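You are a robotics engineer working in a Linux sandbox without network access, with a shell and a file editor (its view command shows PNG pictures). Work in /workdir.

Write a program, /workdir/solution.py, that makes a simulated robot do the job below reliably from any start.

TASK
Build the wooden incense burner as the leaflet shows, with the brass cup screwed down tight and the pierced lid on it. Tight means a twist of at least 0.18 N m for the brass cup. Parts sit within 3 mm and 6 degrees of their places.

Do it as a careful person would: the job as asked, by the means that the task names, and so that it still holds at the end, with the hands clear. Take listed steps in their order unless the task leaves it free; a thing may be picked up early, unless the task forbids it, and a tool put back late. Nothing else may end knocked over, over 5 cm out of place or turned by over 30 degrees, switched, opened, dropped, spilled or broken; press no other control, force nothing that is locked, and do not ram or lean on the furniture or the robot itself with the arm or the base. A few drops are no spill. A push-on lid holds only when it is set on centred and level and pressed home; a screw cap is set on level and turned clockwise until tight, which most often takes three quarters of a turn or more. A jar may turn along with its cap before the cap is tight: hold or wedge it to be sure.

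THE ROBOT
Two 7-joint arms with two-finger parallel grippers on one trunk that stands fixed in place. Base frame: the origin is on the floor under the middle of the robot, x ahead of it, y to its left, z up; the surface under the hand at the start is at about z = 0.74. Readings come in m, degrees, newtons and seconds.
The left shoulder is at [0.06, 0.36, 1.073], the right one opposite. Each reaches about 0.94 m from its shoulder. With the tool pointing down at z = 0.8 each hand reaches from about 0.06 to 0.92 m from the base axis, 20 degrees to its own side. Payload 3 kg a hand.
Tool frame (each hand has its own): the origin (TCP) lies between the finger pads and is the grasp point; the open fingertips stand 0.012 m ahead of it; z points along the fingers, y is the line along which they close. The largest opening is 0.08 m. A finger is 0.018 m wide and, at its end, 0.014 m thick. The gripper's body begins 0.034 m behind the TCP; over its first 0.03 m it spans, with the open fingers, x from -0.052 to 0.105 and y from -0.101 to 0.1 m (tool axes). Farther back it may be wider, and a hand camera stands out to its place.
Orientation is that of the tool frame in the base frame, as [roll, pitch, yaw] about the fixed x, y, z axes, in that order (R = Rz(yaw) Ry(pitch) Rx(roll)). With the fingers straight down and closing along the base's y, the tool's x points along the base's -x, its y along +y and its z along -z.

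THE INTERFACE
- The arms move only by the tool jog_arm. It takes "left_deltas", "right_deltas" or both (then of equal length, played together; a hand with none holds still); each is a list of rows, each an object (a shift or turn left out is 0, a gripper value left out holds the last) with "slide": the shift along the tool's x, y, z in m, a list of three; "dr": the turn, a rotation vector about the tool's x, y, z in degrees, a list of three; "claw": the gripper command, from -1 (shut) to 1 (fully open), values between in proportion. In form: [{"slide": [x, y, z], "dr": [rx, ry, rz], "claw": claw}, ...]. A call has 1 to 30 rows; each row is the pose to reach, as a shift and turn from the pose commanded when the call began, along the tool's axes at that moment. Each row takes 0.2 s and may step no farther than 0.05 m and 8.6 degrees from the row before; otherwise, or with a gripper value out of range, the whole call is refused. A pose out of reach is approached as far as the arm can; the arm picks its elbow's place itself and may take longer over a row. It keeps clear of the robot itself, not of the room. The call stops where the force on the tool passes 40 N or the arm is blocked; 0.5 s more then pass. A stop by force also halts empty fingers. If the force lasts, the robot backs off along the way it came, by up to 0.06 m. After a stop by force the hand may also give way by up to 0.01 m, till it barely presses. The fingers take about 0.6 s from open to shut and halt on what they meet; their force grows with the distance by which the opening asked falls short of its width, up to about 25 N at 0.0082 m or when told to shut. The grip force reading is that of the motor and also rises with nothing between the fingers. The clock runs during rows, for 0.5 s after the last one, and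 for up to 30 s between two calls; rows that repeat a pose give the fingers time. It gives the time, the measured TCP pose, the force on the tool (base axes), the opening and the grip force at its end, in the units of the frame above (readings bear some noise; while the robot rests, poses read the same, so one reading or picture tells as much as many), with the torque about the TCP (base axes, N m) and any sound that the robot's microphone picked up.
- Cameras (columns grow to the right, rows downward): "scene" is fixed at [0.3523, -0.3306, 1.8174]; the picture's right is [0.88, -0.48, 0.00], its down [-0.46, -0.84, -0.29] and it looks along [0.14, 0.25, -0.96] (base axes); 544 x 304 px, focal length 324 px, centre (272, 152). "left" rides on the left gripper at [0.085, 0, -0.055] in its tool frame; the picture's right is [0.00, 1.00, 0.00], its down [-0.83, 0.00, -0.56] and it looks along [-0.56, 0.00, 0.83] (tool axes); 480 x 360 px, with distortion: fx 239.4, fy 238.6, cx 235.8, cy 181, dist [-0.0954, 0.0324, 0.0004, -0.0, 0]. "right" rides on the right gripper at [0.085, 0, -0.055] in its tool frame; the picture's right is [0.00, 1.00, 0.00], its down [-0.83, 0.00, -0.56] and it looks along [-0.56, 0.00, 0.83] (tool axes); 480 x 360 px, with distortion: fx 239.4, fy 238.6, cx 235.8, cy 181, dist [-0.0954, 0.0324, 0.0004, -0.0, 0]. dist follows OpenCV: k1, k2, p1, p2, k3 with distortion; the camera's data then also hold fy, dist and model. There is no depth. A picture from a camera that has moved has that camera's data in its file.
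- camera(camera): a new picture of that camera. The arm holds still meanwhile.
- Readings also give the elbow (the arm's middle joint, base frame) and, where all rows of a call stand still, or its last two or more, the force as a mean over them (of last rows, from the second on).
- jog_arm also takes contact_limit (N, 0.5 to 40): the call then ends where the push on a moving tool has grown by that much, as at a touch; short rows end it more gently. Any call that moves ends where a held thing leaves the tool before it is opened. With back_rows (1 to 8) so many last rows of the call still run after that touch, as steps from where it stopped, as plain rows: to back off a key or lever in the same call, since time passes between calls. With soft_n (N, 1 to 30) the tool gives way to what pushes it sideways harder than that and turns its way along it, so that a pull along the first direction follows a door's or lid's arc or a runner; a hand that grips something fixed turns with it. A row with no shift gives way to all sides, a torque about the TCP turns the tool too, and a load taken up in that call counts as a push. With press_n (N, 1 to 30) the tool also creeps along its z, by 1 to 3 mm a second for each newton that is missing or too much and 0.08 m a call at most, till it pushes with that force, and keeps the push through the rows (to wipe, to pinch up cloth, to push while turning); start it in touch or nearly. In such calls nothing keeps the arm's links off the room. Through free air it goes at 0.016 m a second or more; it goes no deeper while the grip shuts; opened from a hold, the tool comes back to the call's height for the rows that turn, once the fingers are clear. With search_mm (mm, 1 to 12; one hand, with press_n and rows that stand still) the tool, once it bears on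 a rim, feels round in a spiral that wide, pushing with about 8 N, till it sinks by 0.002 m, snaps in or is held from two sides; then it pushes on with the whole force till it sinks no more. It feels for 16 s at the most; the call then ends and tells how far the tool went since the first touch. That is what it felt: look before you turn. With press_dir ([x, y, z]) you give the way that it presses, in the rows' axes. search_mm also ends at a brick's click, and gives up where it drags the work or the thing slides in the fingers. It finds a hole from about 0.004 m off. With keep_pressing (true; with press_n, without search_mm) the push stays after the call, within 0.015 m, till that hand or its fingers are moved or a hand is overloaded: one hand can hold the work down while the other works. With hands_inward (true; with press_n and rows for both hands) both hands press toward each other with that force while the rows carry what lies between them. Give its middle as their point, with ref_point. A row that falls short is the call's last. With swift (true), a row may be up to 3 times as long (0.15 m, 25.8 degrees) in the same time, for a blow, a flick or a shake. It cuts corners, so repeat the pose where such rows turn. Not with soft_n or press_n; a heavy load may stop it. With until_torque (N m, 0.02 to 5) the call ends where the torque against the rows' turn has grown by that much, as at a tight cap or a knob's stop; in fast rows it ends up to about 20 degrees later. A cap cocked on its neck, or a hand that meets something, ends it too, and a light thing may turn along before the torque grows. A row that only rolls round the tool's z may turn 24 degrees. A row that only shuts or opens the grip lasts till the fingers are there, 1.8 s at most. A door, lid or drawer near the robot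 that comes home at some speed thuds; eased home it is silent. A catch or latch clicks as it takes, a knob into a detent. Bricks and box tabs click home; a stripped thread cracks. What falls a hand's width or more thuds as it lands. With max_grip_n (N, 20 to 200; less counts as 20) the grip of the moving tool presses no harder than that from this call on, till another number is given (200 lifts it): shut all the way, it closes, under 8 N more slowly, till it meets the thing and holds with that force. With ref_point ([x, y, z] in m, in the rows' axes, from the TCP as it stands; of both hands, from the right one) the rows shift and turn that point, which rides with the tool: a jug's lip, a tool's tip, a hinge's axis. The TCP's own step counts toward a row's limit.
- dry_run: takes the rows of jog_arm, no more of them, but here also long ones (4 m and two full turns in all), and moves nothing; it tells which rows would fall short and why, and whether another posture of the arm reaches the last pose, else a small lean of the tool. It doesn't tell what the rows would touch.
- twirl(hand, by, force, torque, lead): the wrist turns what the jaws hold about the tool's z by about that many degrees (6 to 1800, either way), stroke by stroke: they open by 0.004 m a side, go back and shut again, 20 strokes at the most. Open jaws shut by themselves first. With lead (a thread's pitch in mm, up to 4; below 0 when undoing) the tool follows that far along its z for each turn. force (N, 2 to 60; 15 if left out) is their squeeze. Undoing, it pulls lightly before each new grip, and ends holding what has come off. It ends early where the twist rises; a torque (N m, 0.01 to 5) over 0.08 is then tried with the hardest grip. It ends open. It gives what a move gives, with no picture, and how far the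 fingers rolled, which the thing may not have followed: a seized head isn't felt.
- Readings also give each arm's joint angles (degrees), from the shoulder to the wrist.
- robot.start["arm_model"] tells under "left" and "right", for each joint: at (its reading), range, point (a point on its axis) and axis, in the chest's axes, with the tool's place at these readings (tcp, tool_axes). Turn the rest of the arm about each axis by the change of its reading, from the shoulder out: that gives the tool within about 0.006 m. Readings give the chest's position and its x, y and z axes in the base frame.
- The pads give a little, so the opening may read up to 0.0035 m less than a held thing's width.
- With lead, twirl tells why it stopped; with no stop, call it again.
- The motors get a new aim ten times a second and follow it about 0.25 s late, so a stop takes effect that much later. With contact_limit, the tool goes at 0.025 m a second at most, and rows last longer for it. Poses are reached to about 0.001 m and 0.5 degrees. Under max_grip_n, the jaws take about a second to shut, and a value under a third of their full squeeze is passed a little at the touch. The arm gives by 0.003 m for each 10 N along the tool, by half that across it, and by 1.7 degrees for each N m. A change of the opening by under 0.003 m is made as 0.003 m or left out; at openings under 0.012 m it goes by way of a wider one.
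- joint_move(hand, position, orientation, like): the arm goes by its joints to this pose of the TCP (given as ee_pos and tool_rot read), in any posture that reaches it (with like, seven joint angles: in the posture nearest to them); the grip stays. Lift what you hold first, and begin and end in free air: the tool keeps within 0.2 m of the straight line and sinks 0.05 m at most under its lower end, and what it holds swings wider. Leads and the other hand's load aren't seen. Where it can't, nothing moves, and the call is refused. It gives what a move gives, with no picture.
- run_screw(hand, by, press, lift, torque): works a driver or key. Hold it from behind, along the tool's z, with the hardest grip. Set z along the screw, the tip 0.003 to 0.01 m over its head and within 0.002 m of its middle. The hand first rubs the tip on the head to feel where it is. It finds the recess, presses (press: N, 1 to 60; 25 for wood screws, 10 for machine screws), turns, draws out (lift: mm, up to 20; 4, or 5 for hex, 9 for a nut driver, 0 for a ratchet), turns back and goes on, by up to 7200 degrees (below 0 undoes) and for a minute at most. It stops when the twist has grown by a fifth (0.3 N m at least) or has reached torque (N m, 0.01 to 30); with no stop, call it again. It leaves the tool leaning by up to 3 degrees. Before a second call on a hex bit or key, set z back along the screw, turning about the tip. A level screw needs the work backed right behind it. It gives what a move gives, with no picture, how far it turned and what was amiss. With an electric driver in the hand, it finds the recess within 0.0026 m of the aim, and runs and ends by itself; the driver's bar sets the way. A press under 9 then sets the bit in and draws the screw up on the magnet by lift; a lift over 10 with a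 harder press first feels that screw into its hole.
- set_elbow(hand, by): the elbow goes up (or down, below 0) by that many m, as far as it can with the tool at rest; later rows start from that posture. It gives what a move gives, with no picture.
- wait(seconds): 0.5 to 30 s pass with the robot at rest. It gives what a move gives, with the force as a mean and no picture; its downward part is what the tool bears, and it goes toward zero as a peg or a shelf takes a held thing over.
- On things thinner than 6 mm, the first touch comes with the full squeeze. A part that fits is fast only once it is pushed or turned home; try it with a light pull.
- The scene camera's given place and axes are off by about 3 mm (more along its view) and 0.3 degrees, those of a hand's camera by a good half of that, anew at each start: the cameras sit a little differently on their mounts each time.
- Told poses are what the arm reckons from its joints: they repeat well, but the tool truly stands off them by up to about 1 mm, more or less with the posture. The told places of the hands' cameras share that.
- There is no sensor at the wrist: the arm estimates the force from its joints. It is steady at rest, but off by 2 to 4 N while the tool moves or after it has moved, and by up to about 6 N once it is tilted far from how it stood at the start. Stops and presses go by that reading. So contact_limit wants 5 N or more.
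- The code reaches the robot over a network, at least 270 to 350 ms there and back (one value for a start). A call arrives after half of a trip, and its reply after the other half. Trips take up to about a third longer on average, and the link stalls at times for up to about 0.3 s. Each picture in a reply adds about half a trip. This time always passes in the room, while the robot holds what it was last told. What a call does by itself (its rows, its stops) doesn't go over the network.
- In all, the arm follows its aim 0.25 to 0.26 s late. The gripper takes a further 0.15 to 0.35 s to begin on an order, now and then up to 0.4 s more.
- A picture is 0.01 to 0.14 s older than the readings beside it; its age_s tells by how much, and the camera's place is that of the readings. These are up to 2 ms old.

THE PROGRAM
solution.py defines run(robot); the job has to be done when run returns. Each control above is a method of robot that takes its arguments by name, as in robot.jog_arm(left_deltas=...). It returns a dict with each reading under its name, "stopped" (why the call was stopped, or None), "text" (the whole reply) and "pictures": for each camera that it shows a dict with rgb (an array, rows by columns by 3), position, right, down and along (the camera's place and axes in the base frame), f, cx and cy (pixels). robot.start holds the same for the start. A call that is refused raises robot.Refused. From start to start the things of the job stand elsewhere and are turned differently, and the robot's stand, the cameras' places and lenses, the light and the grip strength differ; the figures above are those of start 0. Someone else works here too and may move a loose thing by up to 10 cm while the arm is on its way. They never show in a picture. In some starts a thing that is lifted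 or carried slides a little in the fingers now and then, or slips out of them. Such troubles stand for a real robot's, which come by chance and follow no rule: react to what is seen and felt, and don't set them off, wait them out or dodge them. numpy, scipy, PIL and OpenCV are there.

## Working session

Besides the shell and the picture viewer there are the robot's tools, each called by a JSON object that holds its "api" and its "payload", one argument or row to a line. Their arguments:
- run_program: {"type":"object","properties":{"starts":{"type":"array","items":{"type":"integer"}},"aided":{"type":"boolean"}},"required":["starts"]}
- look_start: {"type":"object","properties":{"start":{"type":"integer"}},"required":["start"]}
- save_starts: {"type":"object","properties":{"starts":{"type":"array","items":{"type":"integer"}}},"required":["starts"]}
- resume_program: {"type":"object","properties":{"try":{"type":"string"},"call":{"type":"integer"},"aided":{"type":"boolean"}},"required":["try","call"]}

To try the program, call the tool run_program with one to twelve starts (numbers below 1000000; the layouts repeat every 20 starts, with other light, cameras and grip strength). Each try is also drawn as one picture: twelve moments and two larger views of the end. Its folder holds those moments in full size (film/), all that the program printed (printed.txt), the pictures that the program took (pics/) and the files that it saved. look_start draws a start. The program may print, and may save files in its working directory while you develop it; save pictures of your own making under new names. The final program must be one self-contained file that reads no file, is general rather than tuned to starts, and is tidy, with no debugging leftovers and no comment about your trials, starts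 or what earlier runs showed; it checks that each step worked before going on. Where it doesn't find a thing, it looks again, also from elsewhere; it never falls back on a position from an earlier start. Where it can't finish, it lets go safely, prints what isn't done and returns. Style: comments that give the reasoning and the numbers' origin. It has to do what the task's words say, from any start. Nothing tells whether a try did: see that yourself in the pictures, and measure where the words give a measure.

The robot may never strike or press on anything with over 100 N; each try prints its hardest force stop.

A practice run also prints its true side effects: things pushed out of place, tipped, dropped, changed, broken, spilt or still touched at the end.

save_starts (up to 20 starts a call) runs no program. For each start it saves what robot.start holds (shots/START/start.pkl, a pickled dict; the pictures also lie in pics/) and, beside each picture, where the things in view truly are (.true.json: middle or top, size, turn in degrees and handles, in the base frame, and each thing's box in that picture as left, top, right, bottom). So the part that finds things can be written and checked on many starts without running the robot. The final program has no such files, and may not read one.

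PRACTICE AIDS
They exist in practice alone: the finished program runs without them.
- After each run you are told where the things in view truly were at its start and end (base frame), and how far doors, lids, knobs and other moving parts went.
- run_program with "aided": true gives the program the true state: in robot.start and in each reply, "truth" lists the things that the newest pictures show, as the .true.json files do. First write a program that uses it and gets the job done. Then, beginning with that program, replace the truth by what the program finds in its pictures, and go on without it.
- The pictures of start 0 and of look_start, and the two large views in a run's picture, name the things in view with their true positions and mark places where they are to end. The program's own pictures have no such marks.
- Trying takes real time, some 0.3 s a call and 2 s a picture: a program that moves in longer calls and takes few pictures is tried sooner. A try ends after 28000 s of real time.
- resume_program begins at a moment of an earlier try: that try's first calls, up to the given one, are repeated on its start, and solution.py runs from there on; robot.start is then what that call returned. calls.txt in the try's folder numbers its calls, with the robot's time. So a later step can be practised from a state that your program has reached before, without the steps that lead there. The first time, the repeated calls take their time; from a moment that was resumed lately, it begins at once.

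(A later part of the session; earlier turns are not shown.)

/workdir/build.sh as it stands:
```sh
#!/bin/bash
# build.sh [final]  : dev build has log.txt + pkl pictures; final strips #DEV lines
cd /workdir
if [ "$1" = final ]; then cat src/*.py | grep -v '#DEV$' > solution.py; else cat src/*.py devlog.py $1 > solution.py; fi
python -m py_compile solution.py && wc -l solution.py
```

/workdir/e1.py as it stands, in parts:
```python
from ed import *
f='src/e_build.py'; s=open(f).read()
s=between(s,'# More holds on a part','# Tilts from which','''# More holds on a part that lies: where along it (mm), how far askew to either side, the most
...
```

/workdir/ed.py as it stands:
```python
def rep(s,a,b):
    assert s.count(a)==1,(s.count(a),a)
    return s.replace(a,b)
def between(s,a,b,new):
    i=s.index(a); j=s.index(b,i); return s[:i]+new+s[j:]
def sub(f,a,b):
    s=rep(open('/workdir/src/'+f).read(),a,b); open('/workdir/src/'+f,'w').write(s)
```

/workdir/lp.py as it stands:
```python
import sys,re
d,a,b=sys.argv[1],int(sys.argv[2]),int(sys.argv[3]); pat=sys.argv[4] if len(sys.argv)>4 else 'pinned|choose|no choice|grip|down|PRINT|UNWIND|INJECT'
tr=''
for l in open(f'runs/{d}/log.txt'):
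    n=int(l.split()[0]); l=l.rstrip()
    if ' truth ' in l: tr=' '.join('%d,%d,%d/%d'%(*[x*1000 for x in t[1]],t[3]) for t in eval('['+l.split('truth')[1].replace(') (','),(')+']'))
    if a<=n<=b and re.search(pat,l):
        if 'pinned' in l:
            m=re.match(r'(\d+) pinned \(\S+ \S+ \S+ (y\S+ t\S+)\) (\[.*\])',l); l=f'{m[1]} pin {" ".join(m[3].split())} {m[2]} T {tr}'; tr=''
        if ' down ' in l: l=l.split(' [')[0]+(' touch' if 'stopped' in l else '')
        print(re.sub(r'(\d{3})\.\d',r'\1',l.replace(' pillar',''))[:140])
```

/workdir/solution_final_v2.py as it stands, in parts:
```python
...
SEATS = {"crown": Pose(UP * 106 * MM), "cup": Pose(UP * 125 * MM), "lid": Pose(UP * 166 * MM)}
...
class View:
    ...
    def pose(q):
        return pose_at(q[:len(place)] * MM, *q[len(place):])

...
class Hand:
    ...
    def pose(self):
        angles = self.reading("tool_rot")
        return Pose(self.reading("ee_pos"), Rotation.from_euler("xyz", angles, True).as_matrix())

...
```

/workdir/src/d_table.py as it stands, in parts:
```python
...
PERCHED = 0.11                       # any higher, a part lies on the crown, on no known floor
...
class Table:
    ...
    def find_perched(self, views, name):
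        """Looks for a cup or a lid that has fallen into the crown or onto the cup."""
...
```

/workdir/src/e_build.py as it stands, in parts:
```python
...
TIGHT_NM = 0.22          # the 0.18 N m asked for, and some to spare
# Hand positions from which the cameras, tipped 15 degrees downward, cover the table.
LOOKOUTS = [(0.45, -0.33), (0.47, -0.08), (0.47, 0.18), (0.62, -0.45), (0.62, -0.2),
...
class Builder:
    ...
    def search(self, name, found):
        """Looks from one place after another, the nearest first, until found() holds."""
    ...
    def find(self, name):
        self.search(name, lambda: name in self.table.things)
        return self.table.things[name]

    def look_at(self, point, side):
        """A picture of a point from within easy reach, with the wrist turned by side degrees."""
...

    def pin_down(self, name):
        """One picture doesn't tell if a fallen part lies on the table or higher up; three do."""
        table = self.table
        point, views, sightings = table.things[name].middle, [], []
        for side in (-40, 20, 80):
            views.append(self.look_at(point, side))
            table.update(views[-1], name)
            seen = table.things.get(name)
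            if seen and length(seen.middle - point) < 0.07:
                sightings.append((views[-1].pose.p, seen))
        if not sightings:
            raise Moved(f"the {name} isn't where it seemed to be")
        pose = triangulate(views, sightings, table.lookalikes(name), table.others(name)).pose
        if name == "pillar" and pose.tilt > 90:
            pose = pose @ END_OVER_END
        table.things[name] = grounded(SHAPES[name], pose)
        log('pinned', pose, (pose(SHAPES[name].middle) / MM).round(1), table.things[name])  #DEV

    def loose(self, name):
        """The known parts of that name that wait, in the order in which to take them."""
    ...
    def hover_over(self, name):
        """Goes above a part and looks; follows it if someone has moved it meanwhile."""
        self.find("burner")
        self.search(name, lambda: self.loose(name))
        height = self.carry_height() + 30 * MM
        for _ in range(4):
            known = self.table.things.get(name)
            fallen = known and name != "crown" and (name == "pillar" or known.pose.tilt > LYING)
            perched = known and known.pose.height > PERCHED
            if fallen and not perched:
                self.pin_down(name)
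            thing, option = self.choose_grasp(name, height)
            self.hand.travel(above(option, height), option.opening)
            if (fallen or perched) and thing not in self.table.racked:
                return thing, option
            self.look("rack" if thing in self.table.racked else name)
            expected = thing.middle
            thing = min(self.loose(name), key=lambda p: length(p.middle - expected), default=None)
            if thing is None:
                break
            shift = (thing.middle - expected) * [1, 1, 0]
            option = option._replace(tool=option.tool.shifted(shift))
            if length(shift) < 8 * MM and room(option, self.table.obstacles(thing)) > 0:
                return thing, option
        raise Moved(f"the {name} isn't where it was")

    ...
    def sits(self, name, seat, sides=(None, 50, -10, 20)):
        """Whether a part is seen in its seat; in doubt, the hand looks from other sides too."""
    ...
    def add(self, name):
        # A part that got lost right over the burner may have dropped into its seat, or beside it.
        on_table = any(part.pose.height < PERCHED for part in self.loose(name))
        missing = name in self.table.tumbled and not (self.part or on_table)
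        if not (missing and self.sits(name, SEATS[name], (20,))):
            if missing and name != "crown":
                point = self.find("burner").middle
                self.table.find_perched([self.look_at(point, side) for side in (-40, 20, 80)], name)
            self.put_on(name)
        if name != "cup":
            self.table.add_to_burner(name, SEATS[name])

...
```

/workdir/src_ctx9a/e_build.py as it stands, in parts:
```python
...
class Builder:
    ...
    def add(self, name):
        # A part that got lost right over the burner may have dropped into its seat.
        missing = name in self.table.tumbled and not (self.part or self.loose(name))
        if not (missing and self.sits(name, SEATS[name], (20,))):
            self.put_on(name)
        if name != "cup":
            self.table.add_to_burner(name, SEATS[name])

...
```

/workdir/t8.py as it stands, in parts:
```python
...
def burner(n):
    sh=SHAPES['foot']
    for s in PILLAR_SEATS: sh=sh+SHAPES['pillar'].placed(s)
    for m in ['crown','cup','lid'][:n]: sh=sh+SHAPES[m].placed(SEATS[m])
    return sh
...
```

View /workdir/v/a.png

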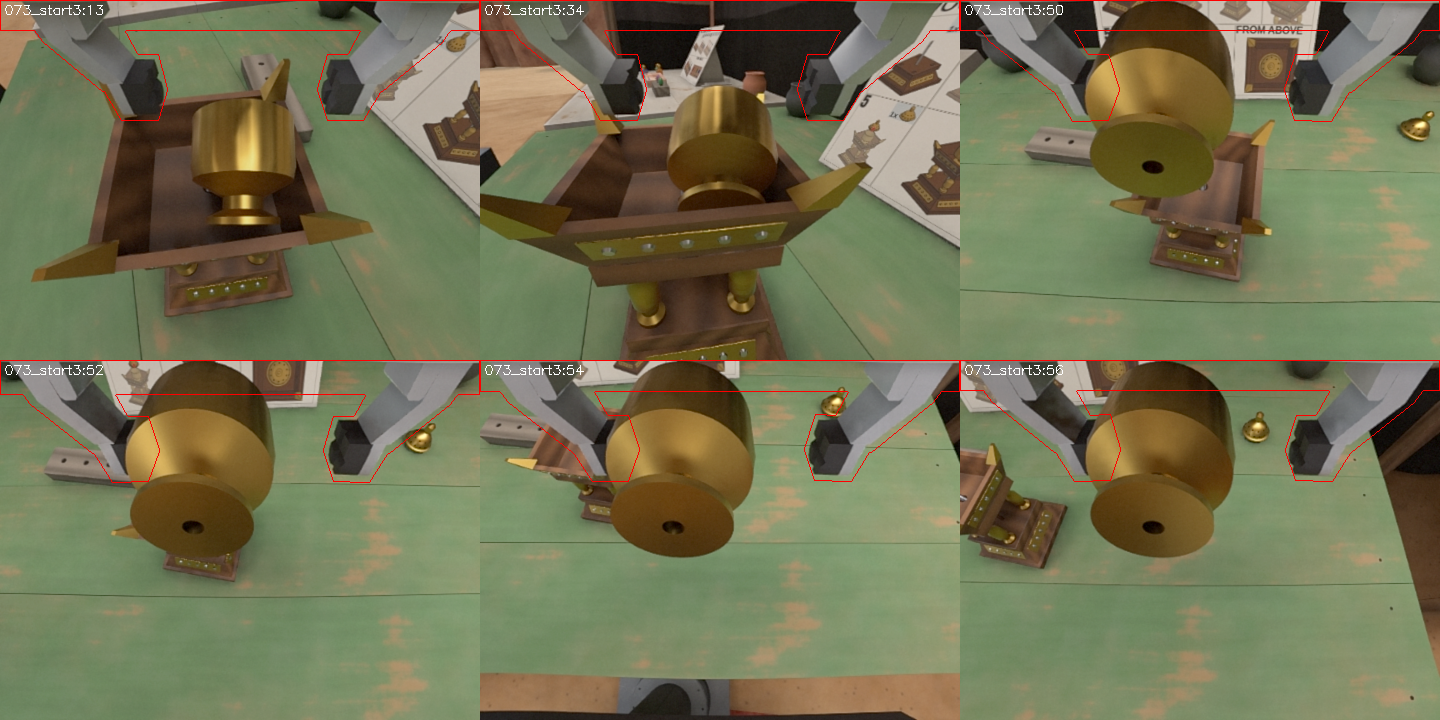

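```bash
cd /workdir && PYTHONPATH=. python - <<'E'
from ed import *
sub('e_build.py','''        # A part that got lost right over the burner may have dropped into its seat, or beside it.
        on_table = any(part.pose.height < PERCHED for part in self.loose(name))
        missing = name in self.table.tumbled and not (self.part or on_table)
        if not (missing and self.sits(name, SEATS[name], (20,))):
            if missing and name != "crown":
                point = self.find("burner").middle
                self.table.find_perched([self.look_at(point, side) for side in (-40, 20, 80)], name)
''','''        # A part that got lost right over the burner may have dropped into its seat.
        missing = name in self.table.tumbled and not (self.part or self.loose(name))
        if not (missing and self.sits(name, SEATS[name], (20,))):
''')
sub('e_build.py','''    def pin_down(self, name):''','''    def locate(self, name):
        """Looks for a loose part all over the table, and then on top of the burner."""
        point = self.find("burner").middle
        try:
            self.search(name, lambda: any(part.pose.height < PERCHED for part in self.loose(name)))
        except Setback:
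            if name in ("cup", "lid"):
                self.table.find_perched([self.look_at(point, side) for side in ALL_ROUND], name)
            if not self.loose(name):
                raise

    def pin_down(self, name):''')
sub('e_build.py','for side in (-40, 20, 80):','for side in ALL_ROUND:')
sub('e_build.py','''        self.find("burner")
        self.search(name, lambda: self.loose(name))
''','''        self.locate(name)
''')
sub('e_build.py','''# Hand positions from which''','''ALL_ROUND = -40, 20, 80  # turns of the wrist, within its range, that show a spot from three sides
# Hand positions from which''')
E
python lp.py 066_start19 120 205 'perched|pinned|choose|grip|PRINT|>>|close|down|INJECT|count' | cut -c1-150;  python t32.py 066_start19:130 066_start19:132 066_start19:134
```

```text
120 choose right -17.5 38 (570 -188 878 y-258 t21.5) 3
123   >> jog_arm stopped in row 6 (right hand): the force on the tool passed its limit at 40 N (the readings are from after the stop); the c
123 INJECT 3 (571 -188 909 y-258 t21.4)
123 PRINT Setback: INJECTED slip.
134 count (644 -190 740 y-243 t0.1)s0.52 [0.08 0.08 0.01 0.  ] [np.float64(2.5), np.float64(4.7), np.float64(5.0), np.float64(4.9)]
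136 count (645 -191 741 y-243 t0.1)s0.50 [0.01 0.07 0.06 0.  ] [np.float64(2.0), np.float64(3.2), np.float64(2.7), np.float64(0.9)]
138 count (644 -190 741 y-243 t0.0)s0.47 [0.33 0.03 0.   0.01] [np.float64(1.0), np.float64(2.2), np.float64(4.4), np.float64(1.7)]
151 pin [ 630 -141 770] y45.3 t77.5 T 743,-182,749/90 603,-178,822/6 731,-153,749/90 641,-190,882/7
152   >> dry_run right hand would fall short: row 5, 6, 7 (row 5: the arm is stretched; short by 0.002 m and 9.0 degrees; another posture of
153 choose right 20.1 -22 (644 -126 779 y44.5 t0.0) 139
155   >> jog_arm stopped in row 2 (right hand): the force on the tool passed its limit at 50 N (the readings are from after the stop); the c
155 PRINT Setback: the right hand has met something.
169 pin [ 638 -148 755] y-120 t86.1 T 743,-182,749/90 603,-180,822/6 680,-210,822/8 731,-153,749/90 642,-190,882/9
170   >> dry_run right hand would fall short: row 6 (row 6: the arm is stretched; short by 0.11 m and 2.0 degrees; another posture of the ar
171 choose right 20.7 -7 (648 -130 753 y59.4 t0.0) 127
173   >> jog_arm stopped in row 3 (right hand): the force on the tool passed its limit at 63 N (the readings are from after the stop); the c
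173 PRINT Setback: the right hand has met something.
187 PRINT Setback: the isn't where it seemed to be.
195 pin [ 650 -231 853] y-13.8 t77.2 T 743,-182,749/90 602,-180,822/6 731,-153,749/90 640,-193,882/7
196   >> dry_run right hand would fall short: row 8, 9, 10, 11 (row 8: joint 7 at its end (1 is at the shoulder); short by 0.001 m and 41.0 
197 choose right 21.8 -71 (670 -236 819 y-14.2 t0.0) 126
199   >> jog_arm stopped in row 1 (right hand): the force on the tool passed its limit at 45 N (the readings are from after the stop); the c
199 PRINT Setback: the right hand has met something.
```

View /workdir/v/a.png

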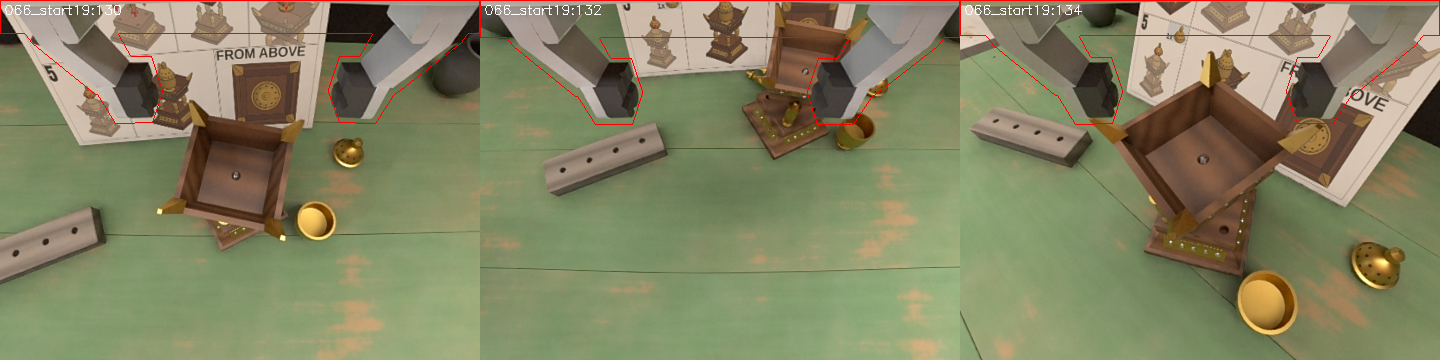

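```bash
cd /workdir && ./build.sh && grep -n "def locate" -A11 src/e_build.py && grep -n "def take_stock" -A12 src/e_build.py && grep -n "def add(self" -A28 src/e_build.py; grep -E '^(12[4-9]|13[0-9]) ' runs/066_start19/log.txt | cut -c1-230; for s in 3 9; do python lp.py 066_start$s 125 170 'count|PRINT|sits|choose|grip|close' | cut -c1-110 | head -8; grep truth runs/066_start$s/log.txt | head -1; done
```

```text
2111 solution.py
202:    def locate(self, name):
203-        """Looks for a loose part all over the table, and then on top of the burner."""
204-        point = self.find("burner").middle
205-        try:
206-            self.search(name, lambda: any(part.pose.height < PERCHED for part in self.loose(name)))
207-        except Setback:
208-            if name in ("cup", "lid"):
209-                self.table.find_perched([self.look_at(point, side) for side in ALL_ROUND], name)
210-            if not self.loose(name):
211-                raise
212-
213-    def pin_down(self, name):
646:    def take_stock(self):
647-        """Counts the pillars and seeks a missing one at once, as it may lie in the hand's way."""
648-        table = self.table
649-        self.count_pillars()
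650-        table.forget_strays_on_foot()                # they may be in a hole after all
651-        table.sought |= set(self.todo())
652-        with suppress(Setback):                      # it may show once the others are gone
653-            self.search("pillar", lambda: "pillar" in table.things
654-                        or len(table.racked) >= len(self.holes))
655-        self.counted = True
656-
657-    # ------------------------------------------------------------ screwing
658-
759:    def add(self, name):
760-        # A part that got lost right over the burner may have dropped into its seat.
761-        missing = name in self.table.tumbled and not (self.part or self.loose(name))
762-        if not (missing and self.sits(name, SEATS[name], (20,))):
763-            self.put_on(name)
764-        if name != "cup":
765-            self.table.add_to_burner(name, SEATS[name])
766-
767-    def todo(self):
768-        return ["pillar"] * len(self.holes) + self.later
769-
770-    def advance(self):
771-        """Does the next step."""
772-        if not self.counted and "crown" in self.later:
773-            self.take_stock()
774-        self.table.sought = {"burner", "rack", *self.todo()}
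775-        if self.holes:
776-            self.add_pillar()
777-        elif self.later[0] == "screwing":
778-            self.tighten()
779-            self.later.pop(0)
780-        else:
781-            self.add(self.later[0])
782-            self.later.pop(0)
783-
784-    def back_off(self, keep_hold):
785-        """After a setback: up and clear of everything, and what is held goes on the table."""
786-        hand = self.hand
787-        if self.part:
127 table None rack lid cup racked []
127 truth ('crown', [0.641, -0.19, 0.882], 78.0, 7)
130 table None rack lid cup(605.2 -298.7 740.9 y-2.3 t0.0)s0.86 racked []
130 truth ('crown', [0.641, -0.19, 0.882], 78.0, 7)
132 table None rack burner(644.1 -191.6 740.7 y-243.4 t0.0)s0.63 lid cup racked []
132 truth ('crown', [0.641, -0.19, 0.882], 78.0, 7)
134 count (644.9 -190.8 740.5 y-243.6 t0.1)s0.52 [0.08 0.08 0.01 0.  ] [np.float64(2.5), np.float64(4.7), np.float64(5.0), np.float64(4.9)]
136 count (645.6 -191.1 741.3 y-243.8 t0.1)s0.50 [0.01 0.07 0.06 0.  ] [np.float64(2.0), np.float64(3.2), np.float64(2.7), np.float64(0.9)]
138 count (644.4 -190.6 741.0 y-243.5 t0.0)s0.47 [0.33 0.03 0.   0.01] [np.float64(1.0), np.float64(2.2), np.float64(4.4), np.float64(1.7)]
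127 close crown (596 -209 740 y45.5 t0.0)s0.84
130 grip crown 0.0058 (0.0 31.2 47.1 y-90.0 t21.7)
132 choose right -17.5 -87 (521 -66.8 879 y-9.7 t21.7) 3
133 PRINT Setback: INJECTED slip.
135 choose right -13.7 -105 (390 220 772 y0.0 t21.7) 166
145 choose left -18.2 71 (403 228 772 y4.7 t21.5) 6
150 close crown (400 273 740 y4.9 t0.0)s0.79
153 grip crown 0.0058 (-0.6 31.6 46.8 y-0.2 t21.4)
142 truth ('crown', [0.4, 0.274, 0.77], 95.0, 0)
125 choose right -18.4 -19 (339 -45.6 878 y74.7 t21.6) 3
126 PRINT Setback: INJECTED slip.
133 count (384 -59.6 739 y75.1 t0.1)s0.70 [0.69 0.72 0.67 0.63] [np.float64(1.2), np.float64(1.0), np.float64(
134 choose right -8.7 -74 (476 -12.1 789 y12.4 t122) 2
137 choose right -7.8 -87 (479 -25.1 792 y3.0 t124) 3
142 close crown (444 -63.8 772 y-14.6 t52.0)s0.70
145 grip crown 0.0054 (-0.1 -31.4 47.2 y0.2 t21.5)
147 choose right -7.5 -30 (430 -460 772 y-0.0 t21.5) 116
130 truth ('crown', [0.467, -0.07, 0.792], -14.0, 52)
```

```bash
cd /workdir && ls && cat build.sh && wc -l src/* && cat src/e_build.py
```

```text
__pycache__
aided.py
base.py
build.sh
cal1.py
cal2.py
cal3.py
cal4.py
cams.pkl
crop.py
dev.py
devlog.py
e1.py
ed.py
feat.pkl
geo.py
hem.pkl
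lay.py
lg.sh
lp.py
mont.py
names.py
pics
runs
shots
solution.py
solution_final_v1.py
solution_final_v2.py
src
src_ctx2
src_ctx4
src_ctx5
src_ctx6
src_ctx8a
src_ctx9a
start0
t1.py
t10.py
t11.py
t12.py
t13.py
t14.py
t15.py
t16.py
t17.py
t18.py
t19.py
t2.py
t20.py
t21.py
t22.py
t23.py
t24.py
t25.py
t26.py
t27.py
t28.py
t29.py
t3.py
t30.py
t31.py
t32.py
t33.py
t34.py
t35.py
t36.py
t37.py
t38.py
t39.py
t4.py
t40.py
t41.py
t42.py
t43.py
t44.py
t45.py
t46.py
t47.py
t48.py
t49.py
t5.py
t50.py
t51.py
t52.py
t53.py
t54.py
t6.py
t7.py
t8.py
t9.py
v
x1.py
xb.sh
xd.py
xi.py
xj.py
xk.py
xr.py
xs.py
#!/bin/bash
# build.sh [final]  : dev build has log.txt + pkl pictures; final strips #DEV lines
cd /workdir
if [ "$1" = final ]; then cat src/*.py | grep -v '#DEV$' > solution.py; else cat src/*.py devlog.py $1 > solution.py; fi
python -m py_compile solution.py && wc -l solution.py
   282 src/a_shapes.py
   477 src/b_vision.py
   223 src/c_hands.py
   254 src/d_table.py
   834 src/e_build.py
  2070 total
# ---------------------------------------------------------------- ways to grip

# Height and width of the pillar's upper collar, of the cup's wall above the crown's rim and
# of the lid's knob.
HOLDS = {"pillar": (56 * MM, 17 * MM), "cup": (44 * MM, 53 * MM), "lid": (44 * MM, 15 * MM)}
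# More holds on a part that lies: where along it and how far beside it (mm), how far askew to
# either side, the most that it is wide there (mm), and how unwelcome the less sure hold is.
LYING_HOLDS = {"pillar": [(56, 0, 0, 17, 40), (35, 0, 0, 16, 50), (60, 0, 0, 17, 55),
                          (56, 0, 35, 30, 60), (35, 0, 90, 70, 70), (35, 4, 90, 70, 85),
                          (35, 0, 80, 70, 85), (35, 7, 90, 70, 100)],
               "cup": [(44, 0, 0, 53, 40), (40, 0, 20, 66, 60)],
               "lid": [(44, 0, 0, 15, 40), (11, 0, 0, 55, 40), (14, 0, 30, 60, 60),
                       (20, 0, 60, 60, 140)]}
# Tilts from which a part that is let go on the table still falls back upright.
RIGHTS_ITSELF = {"pillar": (0,), "crown": (0,), "cup": (0, 15), "lid": (0, 20, 38)}

# A pose of the tool with the jaws' opening on the way there, how unwelcome it is, the width
# that the jaws should find or the seat that the part should get to, how far aside of it the
# hand comes down and goes up, and the points to which the closing jaws would swing the part.
Option = namedtuple("Option", "tool opening penalty width seat aside sweep",
                    defaults=(0, 0, None, np.zeros(3), ()))


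def backed(tool, by):
    return tool @ Pose(-UP * by)


def above(option, height):
    return option.tool.shifted(option.aside).at_height(height)


def room(option, points):
    """The hand's least clearance at an option and on the way to it."""
    tool = option.tool
    away = tool.shifted(option.aside).raised(length(option.aside))
    way = [backed(tool, by) for by in (0, 0.012, 0.024, 0.04, 0.07)]
    way += [tool.raised(0.02), away.raised(0.04), away.raised(0.09)]
    return min(clearance(pose, option.opening, points) for pose in way)


def grasp(tool, width, penalty):
    return Option(tool, min(width + 20 * MM, 0.08), penalty, width)


def grasps(name, pose):
    """The ways to grip a part that rests in that pose."""
    if name == "crown":
        # The crown is wider than the jaws, so they pinch a wall, which flares by 21.5 degrees.
        return [grasp(pose @ hand_pose(turn(UP, yaw) @ [0, 46.5 * side * MM, 32 * MM], yaw,
                                       (-21.5 * side, 0, 0)), 8 * MM, 0)
                for yaw in range(0, 360, 90) for side in (-1, 1)]
    height, width = HOLDS[name]
    if pose.tilt > UPSIDE_DOWN:
        # Only the cup can stand on its head.  Any nearer its rim, the palm would meet its base.
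        return [grasp(hand_pose(pose(UP * 26 * MM), yaw, (0, lean, 0)), width, 45 - lean)
                for yaw in range(0, 360, 15) for lean in (45, 25, 0, -25)]
    if pose.tilt > LYING:
        return lying_grasps(name, pose)
    # Slantwise to the rack, the next pillar is neither in the fingers' nor in the camera's way.
    yaws = (55, 125, 235, 305) if name == "pillar" and pose.height > 0.01 else range(0, 360, 15)
    return [grasp(pose @ hand_pose(UP * height, yaw, (0, lean, 0)), width, abs(lean))
            for yaw in yaws for lean in (0, -22, 22)]


def lying_grasps(name, pose):
    """A hand that leans toward a lying part's top can stand it up by leaning the other way.

    Where there is no room for that, any other grip at least fetches it out into the open.
    """
    def over(point, yaw, lean):
        tool = hand_pose(point, yaw, (0, lean, 0))
        lowest = abs(tool.R[2]) @ [9, 0, 12] * MM        # the corner of a fingertip
        floor = max(tool.height - width / 2, 0) if name == "pillar" else 0
        return tool.at_height(max(tool.height, floor + lowest + 1.3 * MM))

    height, width = HOLDS[name]
    holds = [(UP * height, 0, 0, 45, width, 0)]
    holds += [(UP * along * MM, beside * MM, skew + about, lean, span * MM, penalty + abs(lean) / 3)
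              for along, beside, angle, span, penalty in LYING_HOLDS[name]
              for skew in {-angle, angle} for about in (0, 180) for lean in (0, -25, 25, -45, 45)]
    body = pose(SHAPES[name].dots)
    for point, beside, skew, lean, span, penalty in holds:
        for end in (pose, pose @ END_OVER_END) if name == "pillar" else (pose,):
            place = end(point) + beside * np.cross(UP, end.axis)
            tool = over(place, bearing(end.axis) + skew, lean)
            option = grasp(tool, span, penalty)
            # The part's own body, such as the lid's rim, may be in the palm's way.
            if clearance(tool, option.opening, body) > MM:
                swung = Pose(place, turn(UP, wrap(skew, 90)))(body - place)
                # Leaving along its own axis, a leant hand can draw a part out from under the crown.
                yield option._replace(aside=tool.axis * [-0.07, -0.07, 0],
                                      sweep=swung[length(swung - body) > 8 * MM])


def detours(start, goal, centre, radius):
    """The turning points of the two ways that keep that far from a centre, but for their ends."""
    ends = start - centre, goal - centre
    first, last = (np.degrees(np.arccos(min(radius / length(end[:2]), 0.8))) for end in ends)
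    for sense in (1, -1):
        sweep = sense * (bearing(ends[1]) - bearing(ends[0])) % 360
        yield [centre + radius * turn(UP, bearing(ends[0]) + sense * angle)[:, 0]
               for angle in np.arange(first, sweep - last, 15)]


# ---------------------------------------------------------------- building

# How far above its seat a part first meets the burner: the pillar's peg, the rod through the
# crown's floor, the rod in the cup's base, the lid's lip.
FIRST_TOUCH = {"pillar": 10 * MM, "crown": 25 * MM, "cup": 6 * MM, "lid": 7.5 * MM}
LOW = 80 * MM            # a part carried so high clears the loose ones, and can't fall far
CUP_OPENING = 63 * MM    # any wider, and a finger beside the mounted cup meets the crown
HOLD_DOWN_N = 9          # so pressed, the burner only turns along at 0.5 N m; unpressed at 0.2
TIGHT_NM = 0.22          # the 0.18 N m asked for, and some to spare
ALL_ROUND = -40, 20, 80  # turns of the wrist, within its range, that show a spot from three sides
# Hand positions from which the cameras, tipped 15 degrees downward, cover the table.
LOOKOUTS = [(0.45, -0.33), (0.47, -0.08), (0.47, 0.18), (0.62, -0.45), (0.62, -0.2),
            (0.6, 0.05), (0.62, 0.38), (0.38, 0.35), (0.38, -0.2)]


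class Builder:
    """Takes the leaflet's steps one by one, and keeps track of what is built and what is held."""

    def __init__(self, robot):
        self.hands = [Hand(robot, "left"), Hand(robot, "right")]
        self.hand = self.hands[1]    # one hand works at a time
        self.table = Table()
        self.holes = list(PILLAR_SEATS)
        self.later = ["crown", "cup", "screwing", "lid"]     # the leaflet's steps after the pillars
        self.counted = True          # whether it is certain which holes are empty
        self.part = None             # name of the part in the fingers
        self.grip = None             # its pose in the tool's frame
        self.taken = None            # the tool's pose when it was gripped
        self.misses = 0              # how often it has failed to go home
        self.chosen, self.failed = [], []    # the tool pose last chosen; those that led nowhere

    def use(self, hand):
        left, right = self.hands
        (right if hand is left else left).park()
        self.hand = hand

    def hand_for(self, pose):
        if self.hand.stretch(pose) > REACH:
            self.use(min(self.hands, key=lambda hand: hand.stretch(pose)))
        return self.hand

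    def lose(self, name):
        """A part isn't where it should be: it may have fallen, even onto the pillars."""
        self.table.tumbled.add(name)
        self.counted = False

    # ------------------------------------------------------------ looking

    def look(self, wanted=None):
        view = self.hand.look()
        self.table.update(view, wanted, [self.measure_grip(view)] if self.part else [])

    def measure_grip(self, view):
        held = measure_held(view, SHAPES[self.part], self.grip, list(self.table.things.values()))
        log('held', self.part, held, view.tool.inverse() @ held.pose)  #DEV
        if self.hand.width < 2 * MM or held.score < 0.3:
            raise Setback(f"the {self.part} isn't where it should be in the fingers")
        before, self.grip = self.grip, view.tool.inverse() @ held.pose
        # A pillar that leans by 2 degrees wedges in its hole and springs out when it is let go.
        # No picture tells its lean that well, so one that has slid is stood down and taken anew.
        if self.part == "pillar" and length(self.grip.p - before.p) > 3 * MM:
            raise Setback("the pillar has slid in the fingers")
        return held

    def search(self, name, found):
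        """Looks from one place after another, the nearest first, until found() holds."""
        places = list(LOOKOUTS)
        if name == "pillar":
            places += [tuple(thing.middle[:2]) for other, thing in self.table.things.items()
                       if other in ("rack", "burner")]
        while not found():
            if not places:
                self.lose(name)
                raise Setback(f"the {name} is nowhere to be seen")
            x, y = min(places, key=lambda xy: length(xy - self.hand.pose.p[:2]))
            places.remove((x, y))
            pose = hand_pose([x, y, TABLE_Z + HIGH], 0, (0, 15, 0))
            if not self.part:
                self.use(self.hands[int(y < 0)])
            if self.hand.stretch(pose) < REACH:
                self.hand.travel(pose, None if self.part else 0.08)
                self.look()

    def find(self, name):
        self.search(name, lambda: name in self.table.things)
        return self.table.things[name]

    def look_at(self, point, side):
        """A picture of a point from within easy reach, with the wrist turned by side degrees."""
        spot = Pose(point).at_height(self.carry_height() + 0.07)
        hand = self.hand_for(spot)
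        stretch, outward = hand.stretch(spot), unit((spot.p - hand.shoulder) * [1, 1, 0])
        spot = spot.shifted(outward * (np.clip(stretch, 0.42, 0.68) - stretch))
        tool = hand_pose(spot.p, hand.middle_yaw(spot) + side * hand.side)
        hand.travel(tool @ Pose([0.04, 0, 0]), 0.08)
        return hand.look()

    def locate(self, name):
        """Looks for a loose part all over the table, and then on top of the burner."""
        point = self.find("burner").middle
        try:
            self.search(name, lambda: any(part.pose.height < PERCHED for part in self.loose(name)))
        except Setback:
            if name in ("cup", "lid"):
                self.table.find_perched([self.look_at(point, side) for side in ALL_ROUND], name)
            if not self.loose(name):
                raise

    def pin_down(self, name):
        """One picture doesn't tell if a fallen part lies on the table or higher up; three do."""
        table = self.table
        point, views, sightings = table.things[name].middle, [], []
        for side in ALL_ROUND:
            views.append(self.look_at(point, side))
            table.update(views[-1], name)
            seen = table.things.get(name)
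            if seen and length(seen.middle - point) < 0.07:
                sightings.append((views[-1].pose.p, seen))
        if not sightings:
            raise Moved(f"the {name} isn't where it seemed to be")
        pose = triangulate(views, sightings, table.lookalikes(name), table.others(name)).pose
        if name == "pillar" and pose.tilt > 90:
            pose = pose @ END_OVER_END
        table.things[name] = grounded(SHAPES[name], pose)
        log('pinned', pose, (pose(SHAPES[name].middle) / MM).round(1), table.things[name])  #DEV

    def loose(self, name):
        """The known parts of that name that wait, in the order in which to take them."""
        strays = [thing for other, thing in self.table.things.items() if other == name]
        if name != "pillar":
            return strays
        burner = self.table.last_seen["burner"]
        racked = sorted(self.table.racked, key=lambda part: length(part.middle - burner.middle))
        # A stray comes first, unless it lies so near the rack's pillars that they are in the way.
        hemmed_in = any(stray.pose.tilt > LYING and length(stray.middle - part.middle) < 0.08
                        for stray in strays for part in racked)
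        return racked + strays if hemmed_in else strays + racked

    # ------------------------------------------------------------ choosing the hand's pose

    def carry_height(self):
        """The height at which a held part's underside clears the burner, with room to slide."""
        return self.table.shapes["burner"].corners[:, 2].max() + 25 * MM

    def cost(self, option, points):
        """How unwelcome an option is, counted like millimetres of missing room."""
        hand, tool = self.hand, option.tool
        wrist = hand.wrist_turn(tool)
        possible = abs(wrist) < 135 and table_gap(tool, option.opening) > 0
        gap = room(option, points) if possible else 0
        if gap <= 0:
            return np.inf
        # The elbow nears its stops unless the wrist is 0.4 to 0.72 m from the shoulder.
        strain = abs(length(backed(tool, WRIST_BACK).p - hand.shoulder) - 0.56) - 0.16
        failures = sum(difference(tool, failed) < 20 for failed in self.failed)
        # A far turn of the wrist takes the whole arm round with it, the more the hand leans.
        wound = abs(wrist - 25 * hand.side) / 25 * max(1, angle_between(tool.axis, -UP) / 8 - 2)
< truncated lines 374-630 >
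...           self.hand.follow(way)
            self.look("burner")
            if "burner" in self.table.things:
                moved = (pose @ seat).inverse() @ self.table.things["burner"].pose @ seat
                slid = length(self.grip.inverse().p - hold.p)
                if length(moved.p) < 8 * MM and abs(wrap(moved.yaw)) < 5 and slid < 5 * MM:
                    return option.seat
        raise Moved("the burner isn't where it was")

    def compare(self, seat):
        """The held part's pose and that of its seat, both from one new picture."""
        view = self.hand.look()
        held = self.measure_grip(view)
        seen = self.table.refit(view, "burner", [held])
        if not seen:
            raise Moved("the burner isn't where it was")
        # The burner stands level, whatever slight tilt its fit has taken on.
        goal = Pose((seen.pose @ seat).p, turn(UP, seen.pose.yaw) @ seat.R)
        log('compare', seen, 'off', ((held.pose.p - goal.p) @ view.tool.R / MM).round(1))  #DEV
        return held.pose, goal if self.part == "crown" else without_spin(goal, held.pose)

    def align(self, seat):
        """Centres the part 5 mm above its first touch; gives the way down to its seat."""
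        gap = FIRST_TOUCH[self.part] + 5 * MM
        self.hand.creep((self.table.things["burner"].pose @ seat).raised(gap) @ self.grip.inverse())
        # After a miss, aim 0.8 mm aside, another way each time, in case the picture misleads.
        aside = turn(UP, 137 * self.misses)[0] * 0.8 * MM * (self.misses > 1)
        for _ in range(6):
            held, goal = self.compare(seat)
            shift, angles = goal.raised(gap).p + aside - held.p, rotvec(goal.R @ held.R.T)
            if length(shift[:2]) < 0.6 * MM and length(angles) < 0.7:
                return gap - shift[2]
            if length(shift[:2]) > 12 * MM:
                raise Moved("the burner isn't where it was")
            # The joints stick by about 0.5 mm and then overshoot, so go only most of the way.
            nudge = Pose(held.p + 0.8 * shift, rotmat(0.8 * angles) @ held.R) @ held.inverse()
            self.hand.go(nudge @ self.hand.aim, step=5 * MM)
        return gap - 0.2 * shift[2]

    def push_down(self, way):
        # The lid's blunt lip sticks on the cup's rim if it is 1 mm off; while it turns, it slides
        # in from 2 mm off.  Clockwise, so that it can't loosen the cup.
        spin = turn(UP, -45 if self.part == "lid" else 0)
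        aim = self.hand.aim
        centre = aim(self.grip.p)
        self.hand.feel(Pose(centre, spin).raised(-way) @ aim.shifted(-centre))

    def join(self, seat):
        """Sets the held part into its seat and sees that it is home; keeps hold of it."""
        hand = self.hand
        seat = self.hover_at(seat)
        way = self.align(seat)
        before = self.grip
        for _ in range(2):                           # a brush on the way can end a push early
            self.push_down(way + 3 * MM)             # 3 mm past the seat make a push of 10 N
            log('push', hand.reading('wrist_force'), hand.reply['stopped'])  #DEV
            held, goal = self.compare(seat)
            way = held.height - goal.height
            centred = length((held.p - goal.p)[:2]) < 3 * MM and held.tilt < 4
            if way < 1.9 * MM or not centred:
                break
        if way >= 1.9 * MM or not centred:
            self.misses += 1
            raise Setback(f"the {self.part} didn't go home")
        self.misses = 0
        # If the seat has drawn the part's lower end aside, the hand follows to right it.
        drawn = hand.aim.R @ (self.grip.p - before.p) * [1, 1, 0]
        if length(drawn) > 0.8 * MM:
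            hand.go(hand.aim.shifted(drawn))
            self.compare(seat)  #DEV

    # ------------------------------------------------------------ checking

    def inspect(self, sides, extra=None):
        """Pictures of the burner, each with its fit; extra is a shape that may stand on it.

        A side is a turn of the wrist, or None for a picture from where the hand is.
        """
        for side in sides:
            pose = self.find("burner").pose
            view = self.hand.look() if side is None else self.look_at(pose.p, side)
            burner = self.table.refit(view, "burner", [Thing(extra, pose)] if extra else [])
            if burner:
                yield view, burner
            else:
                self.table.update(view, "burner")

    def sits(self, name, seat, sides=(None, 50, -10, 20)):
        """Whether a part is seen in its seat; in doubt, the hand looks from other sides too."""
        for view, burner in self.inspect(sides, SHAPES[name].placed(seat)):
            goal = burner.pose @ seat
            part = fit([view], Thing(SHAPES[name], goal), SEATED, [burner])
            log('sits', name, burner, part, 'off', ((part.pose.p - goal.p) @ view.tool.R / MM).round(1), round(shows_through(view, burner, part), 2))  #DEV
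            # The lid's outline also fits the open cup, but then the cup's inside shows through.
            least = max(0.4, shows_through(view, burner, part) + 0.15)
            if part.score > least and length(part.pose.p - goal.p) < 2.5 * MM:
                return True
        return False

    def confirm(self, name, seat):
        if not self.sits(name, seat):
            self.lose(name)
            raise Setback(f"the {name} didn't stay in its seat")

    def count_pillars(self):
        """Sees which holes are empty: whatever falls on a pillar can knock it out."""
        self.table.model_burner(SHAPES["uncounted foot"])
        scores, astray = [], set()
        for view, foot in self.inspect((20, -20, 60)):
            pillars = pillars_in(view, Thing(SHAPES["foot"], foot.pose), PILLAR_SEATS)
            scores.append([pillar.score for pillar in pillars])
            log('count', foot, np.round(scores[-1], 2), [round(length(p.pose.p - foot.pose(s.p)) / MM, 1) for p, s in zip(pillars, PILLAR_SEATS)])  #DEV
            # One that has slipped may have dropped into a hole, or may stand just beside it.
            for seat, pillar in zip(PILLAR_SEATS, pillars):
                offset = length(pillar.pose.p - foot.pose(seat.p))
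                if pillar.score > PILLAR_SHOWS and offset > 3 * MM:
                    astray.add(seat)
            holes = [seat for seat, best in zip(PILLAR_SEATS, np.max(scores, 0))
                     if best < PILLAR_SHOWS or (seat in astray and seat in self.holes)]
            if holes == self.holes:
                break
            self.table.tumbled.add("pillar")
        if not scores:
            raise Moved("the burner isn't where it was")
        self.holes = holes
        filled = [SHAPES["pillar"].placed(seat) for seat in PILLAR_SEATS if seat not in holes]
        self.table.model_burner(sum(filled, SHAPES["foot"]))

    def take_stock(self):
        """Counts the pillars and seeks a missing one at once, as it may lie in the hand's way."""
        table = self.table
        self.count_pillars()
        table.forget_strays_on_foot()                # they may be in a hole after all
        table.sought |= set(self.todo())
        with suppress(Setback):                      # it may show once the others are gone
            self.search("pillar", lambda: "pillar" in table.things
                        or len(table.racked) >= len(self.holes))
        self.counted = True

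    # ------------------------------------------------------------ screwing

    def twist(self, angle):
        """Turns the cup clockwise, pressing down; gives the torque against the turn."""
        hand = self.hand
        steps = np.linspace(0, -angle, int(np.ceil(angle / 8)) + 1)[1:]
        poses = [Pose(hand.aim.p, turn(UP, step) @ hand.aim.R) for step in steps]
        stopped = hand.play(poses, press_n=HOLD_DOWN_N)
        if stopped:
            raise Setback(f"the cup couldn't be turned ({stopped})")
        return hand.reading("moment")[2]

    def stroke_start(self):
        """The grip on the mounted cup, with the wrist wound back for a stroke of 240 degrees."""
        centre = self.find("burner").pose.at_height(SCREWED_DOWN.p[2] + 46 * MM)
        return hand_pose(centre.p, self.hand_for(centre).middle_yaw(centre) + 122)

    def look_at_cup(self):
        """Goes above the start of a stroke and measures the burner, following it if it moves."""
        for _ in range(4):
            tool = self.stroke_start()
            self.hand.travel(tool.raised(45 * MM), CUP_OPENING)
            view = self.hand.look()
            cup = Thing(SHAPES["cup"], self.table.things["burner"].pose @ SCREWED_DOWN)
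            burner = self.table.refit(view, "burner", [cup])
            if not burner:
                self.table.update(view, "burner")
            elif length((burner.pose.p - tool.p)[:2]) < 8 * MM:
                return
        raise Moved("the burner isn't where it was")

    def grip_mounted_cup(self):
        tool = self.stroke_start()
        self.hand.travel(tool.raised(28 * MM), CUP_OPENING)
        self.hand.creep(tool)
        self.hand.grip(0)
        if abs(self.hand.width - HOLDS["cup"][1]) > 7 * MM:
            raise Setback("the fingers didn't close on the cup")

    def stroke(self, free, step):
        """Turns the gripped cup in steps as far as the wrist goes; tells whether it resisted.

        free collects the torque readings while it turns freely, which give their zero.
        """
        hand = self.hand
        lowest = hand.pose.height - 4 * MM           # the fingers may slide down toward the crown
        while hand.wrist_turn(hand.pose) > -105 and hand.pose.height > lowest:
            torque = self.twist(step)
            log('tw', len(free), torque, hand.pose, hand.reading('wrist_force'))  #DEV
            # One reading is off by up to 0.25 N m, so the mean of eight has to bear it out.
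            enough = TIGHT_NM + (np.median(free) if len(free) > 5 else 0.2)
            if torque < enough:
                free.append(torque)
                continue
            checks = [self.twist(2) for _ in range(8)]
            log('checks', round(enough, 2), checks)  #DEV
            if np.mean(checks) > enough:
                return True
        return False

    def tighten(self):
        """Turns until the cup is felt to resist and is seen to drag the burner round with it.

        If the burner stands too firmly for that, it has to resist in two strokes running.
        """
        free, resisted = [], 0
        self.look_at_cup()
        for _ in range(14):                          # twice the thread's four turns
            self.grip_mounted_cup()
            yaw = self.table.things["burner"].pose.yaw
            # Small steps once it has resisted, so as not to drag the burner far round.
            resisted = resisted + 1 if self.stroke(free, 4 if resisted else 16) else 0
            self.hand.grip(CUP_OPENING)
            self.look_at_cup()
            dragged = wrap(yaw - self.table.last_seen["burner"].pose.yaw, 90)
            log('dragged', dragged, resisted)  #DEV
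            if resisted and (abs(dragged) > 3 or resisted > 1):
                self.confirm("cup", SCREWED_DOWN)
                self.table.add_to_burner("cup", SCREWED_DOWN)
                return
        raise Setback("the cup doesn't get tight")

    # ------------------------------------------------------------ the leaflet's steps

    def put_on(self, name):
        """Fetches a part, joins it to the burner and lets go; gives its seat."""
        if not self.part:
            self.fetch(name)
        # The far holes first, so that no pillar stands between the camera and the next.
        pose = self.table.last_seen["burner"].pose
        seat = SEATS.get(name) or max(self.holes, key=lambda hole: self.hand.stretch(pose @ hole))
        self.join(seat)
        self.let_go(min(self.release_opening(), CUP_OPENING))
        self.confirm(name, seat)
        return seat

    def add_pillar(self):
        seat = self.put_on("pillar")
        self.table.add_to_burner("pillar", seat)
        self.holes.remove(seat)
        self.counted = bool(self.holes)              # count them once more before the crown

    def add(self, name):
        # A part that got lost right over the burner may have dropped into its seat.
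        missing = name in self.table.tumbled and not (self.part or self.loose(name))
        if not (missing and self.sits(name, SEATS[name], (20,))):
            self.put_on(name)
        if name != "cup":
            self.table.add_to_burner(name, SEATS[name])

    def todo(self):
        return ["pillar"] * len(self.holes) + self.later

    def advance(self):
        """Does the next step."""
        if not self.counted and "crown" in self.later:
            self.take_stock()
        self.table.sought = {"burner", "rack", *self.todo()}
        if self.holes:
            self.add_pillar()
        elif self.later[0] == "screwing":
            self.tighten()
            self.later.pop(0)
        else:
            self.add(self.later[0])
            self.later.pop(0)

    def back_off(self, keep_hold):
        """After a setback: up and clear of everything, and what is held goes on the table."""
        hand = self.hand
        if self.part:
            hand.grip(0)
            if hand.width < 2 * MM:
                self.lose(self.part)
                self.part = None
        if self.part:
            self.lift(self.sidestep(hand.aim))
            if not keep_hold:
                self.set_down()
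        else:
            hand.grip(self.release_opening())
            hand.rise(self.carry_height() + 60 * MM)
            self.look()
            hand.unwind()

    def insist(self, step, *arguments):
        """Tries a step until it works, fifteen times at the most."""
        setback, self.failed = None, []
        for _ in range(15):
            try:
                if setback:
                    self.back_off(isinstance(setback, Moved))
                step(*arguments)
                return True
            except (Setback, self.hand.robot.Refused) as reason:
                print(f"Setback: {reason}.")
                setback = reason
                self.failed += self.chosen
        return False

    def survey(self):
        self.search("whole kit", lambda: set(SEARCHES) - {"pillar"} <= set(self.table.things))

    def build(self):
        """Gives the steps that are not done."""
        going = self.insist(self.survey) or "burner" in self.table.last_seen
        for _ in range(16):                          # eight steps, and pillars that are knocked out
            if going and self.todo():
                going = self.insist(self.advance)
        if not going:
            self.insist(self.back_off, False)
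        self.insist(self.hand.park)
        return self.todo()


def run(robot):
    todo = Builder(robot).build()
    print(f"Not done: {', '.join(todo)}." if todo else "The incense burner is built.")
```

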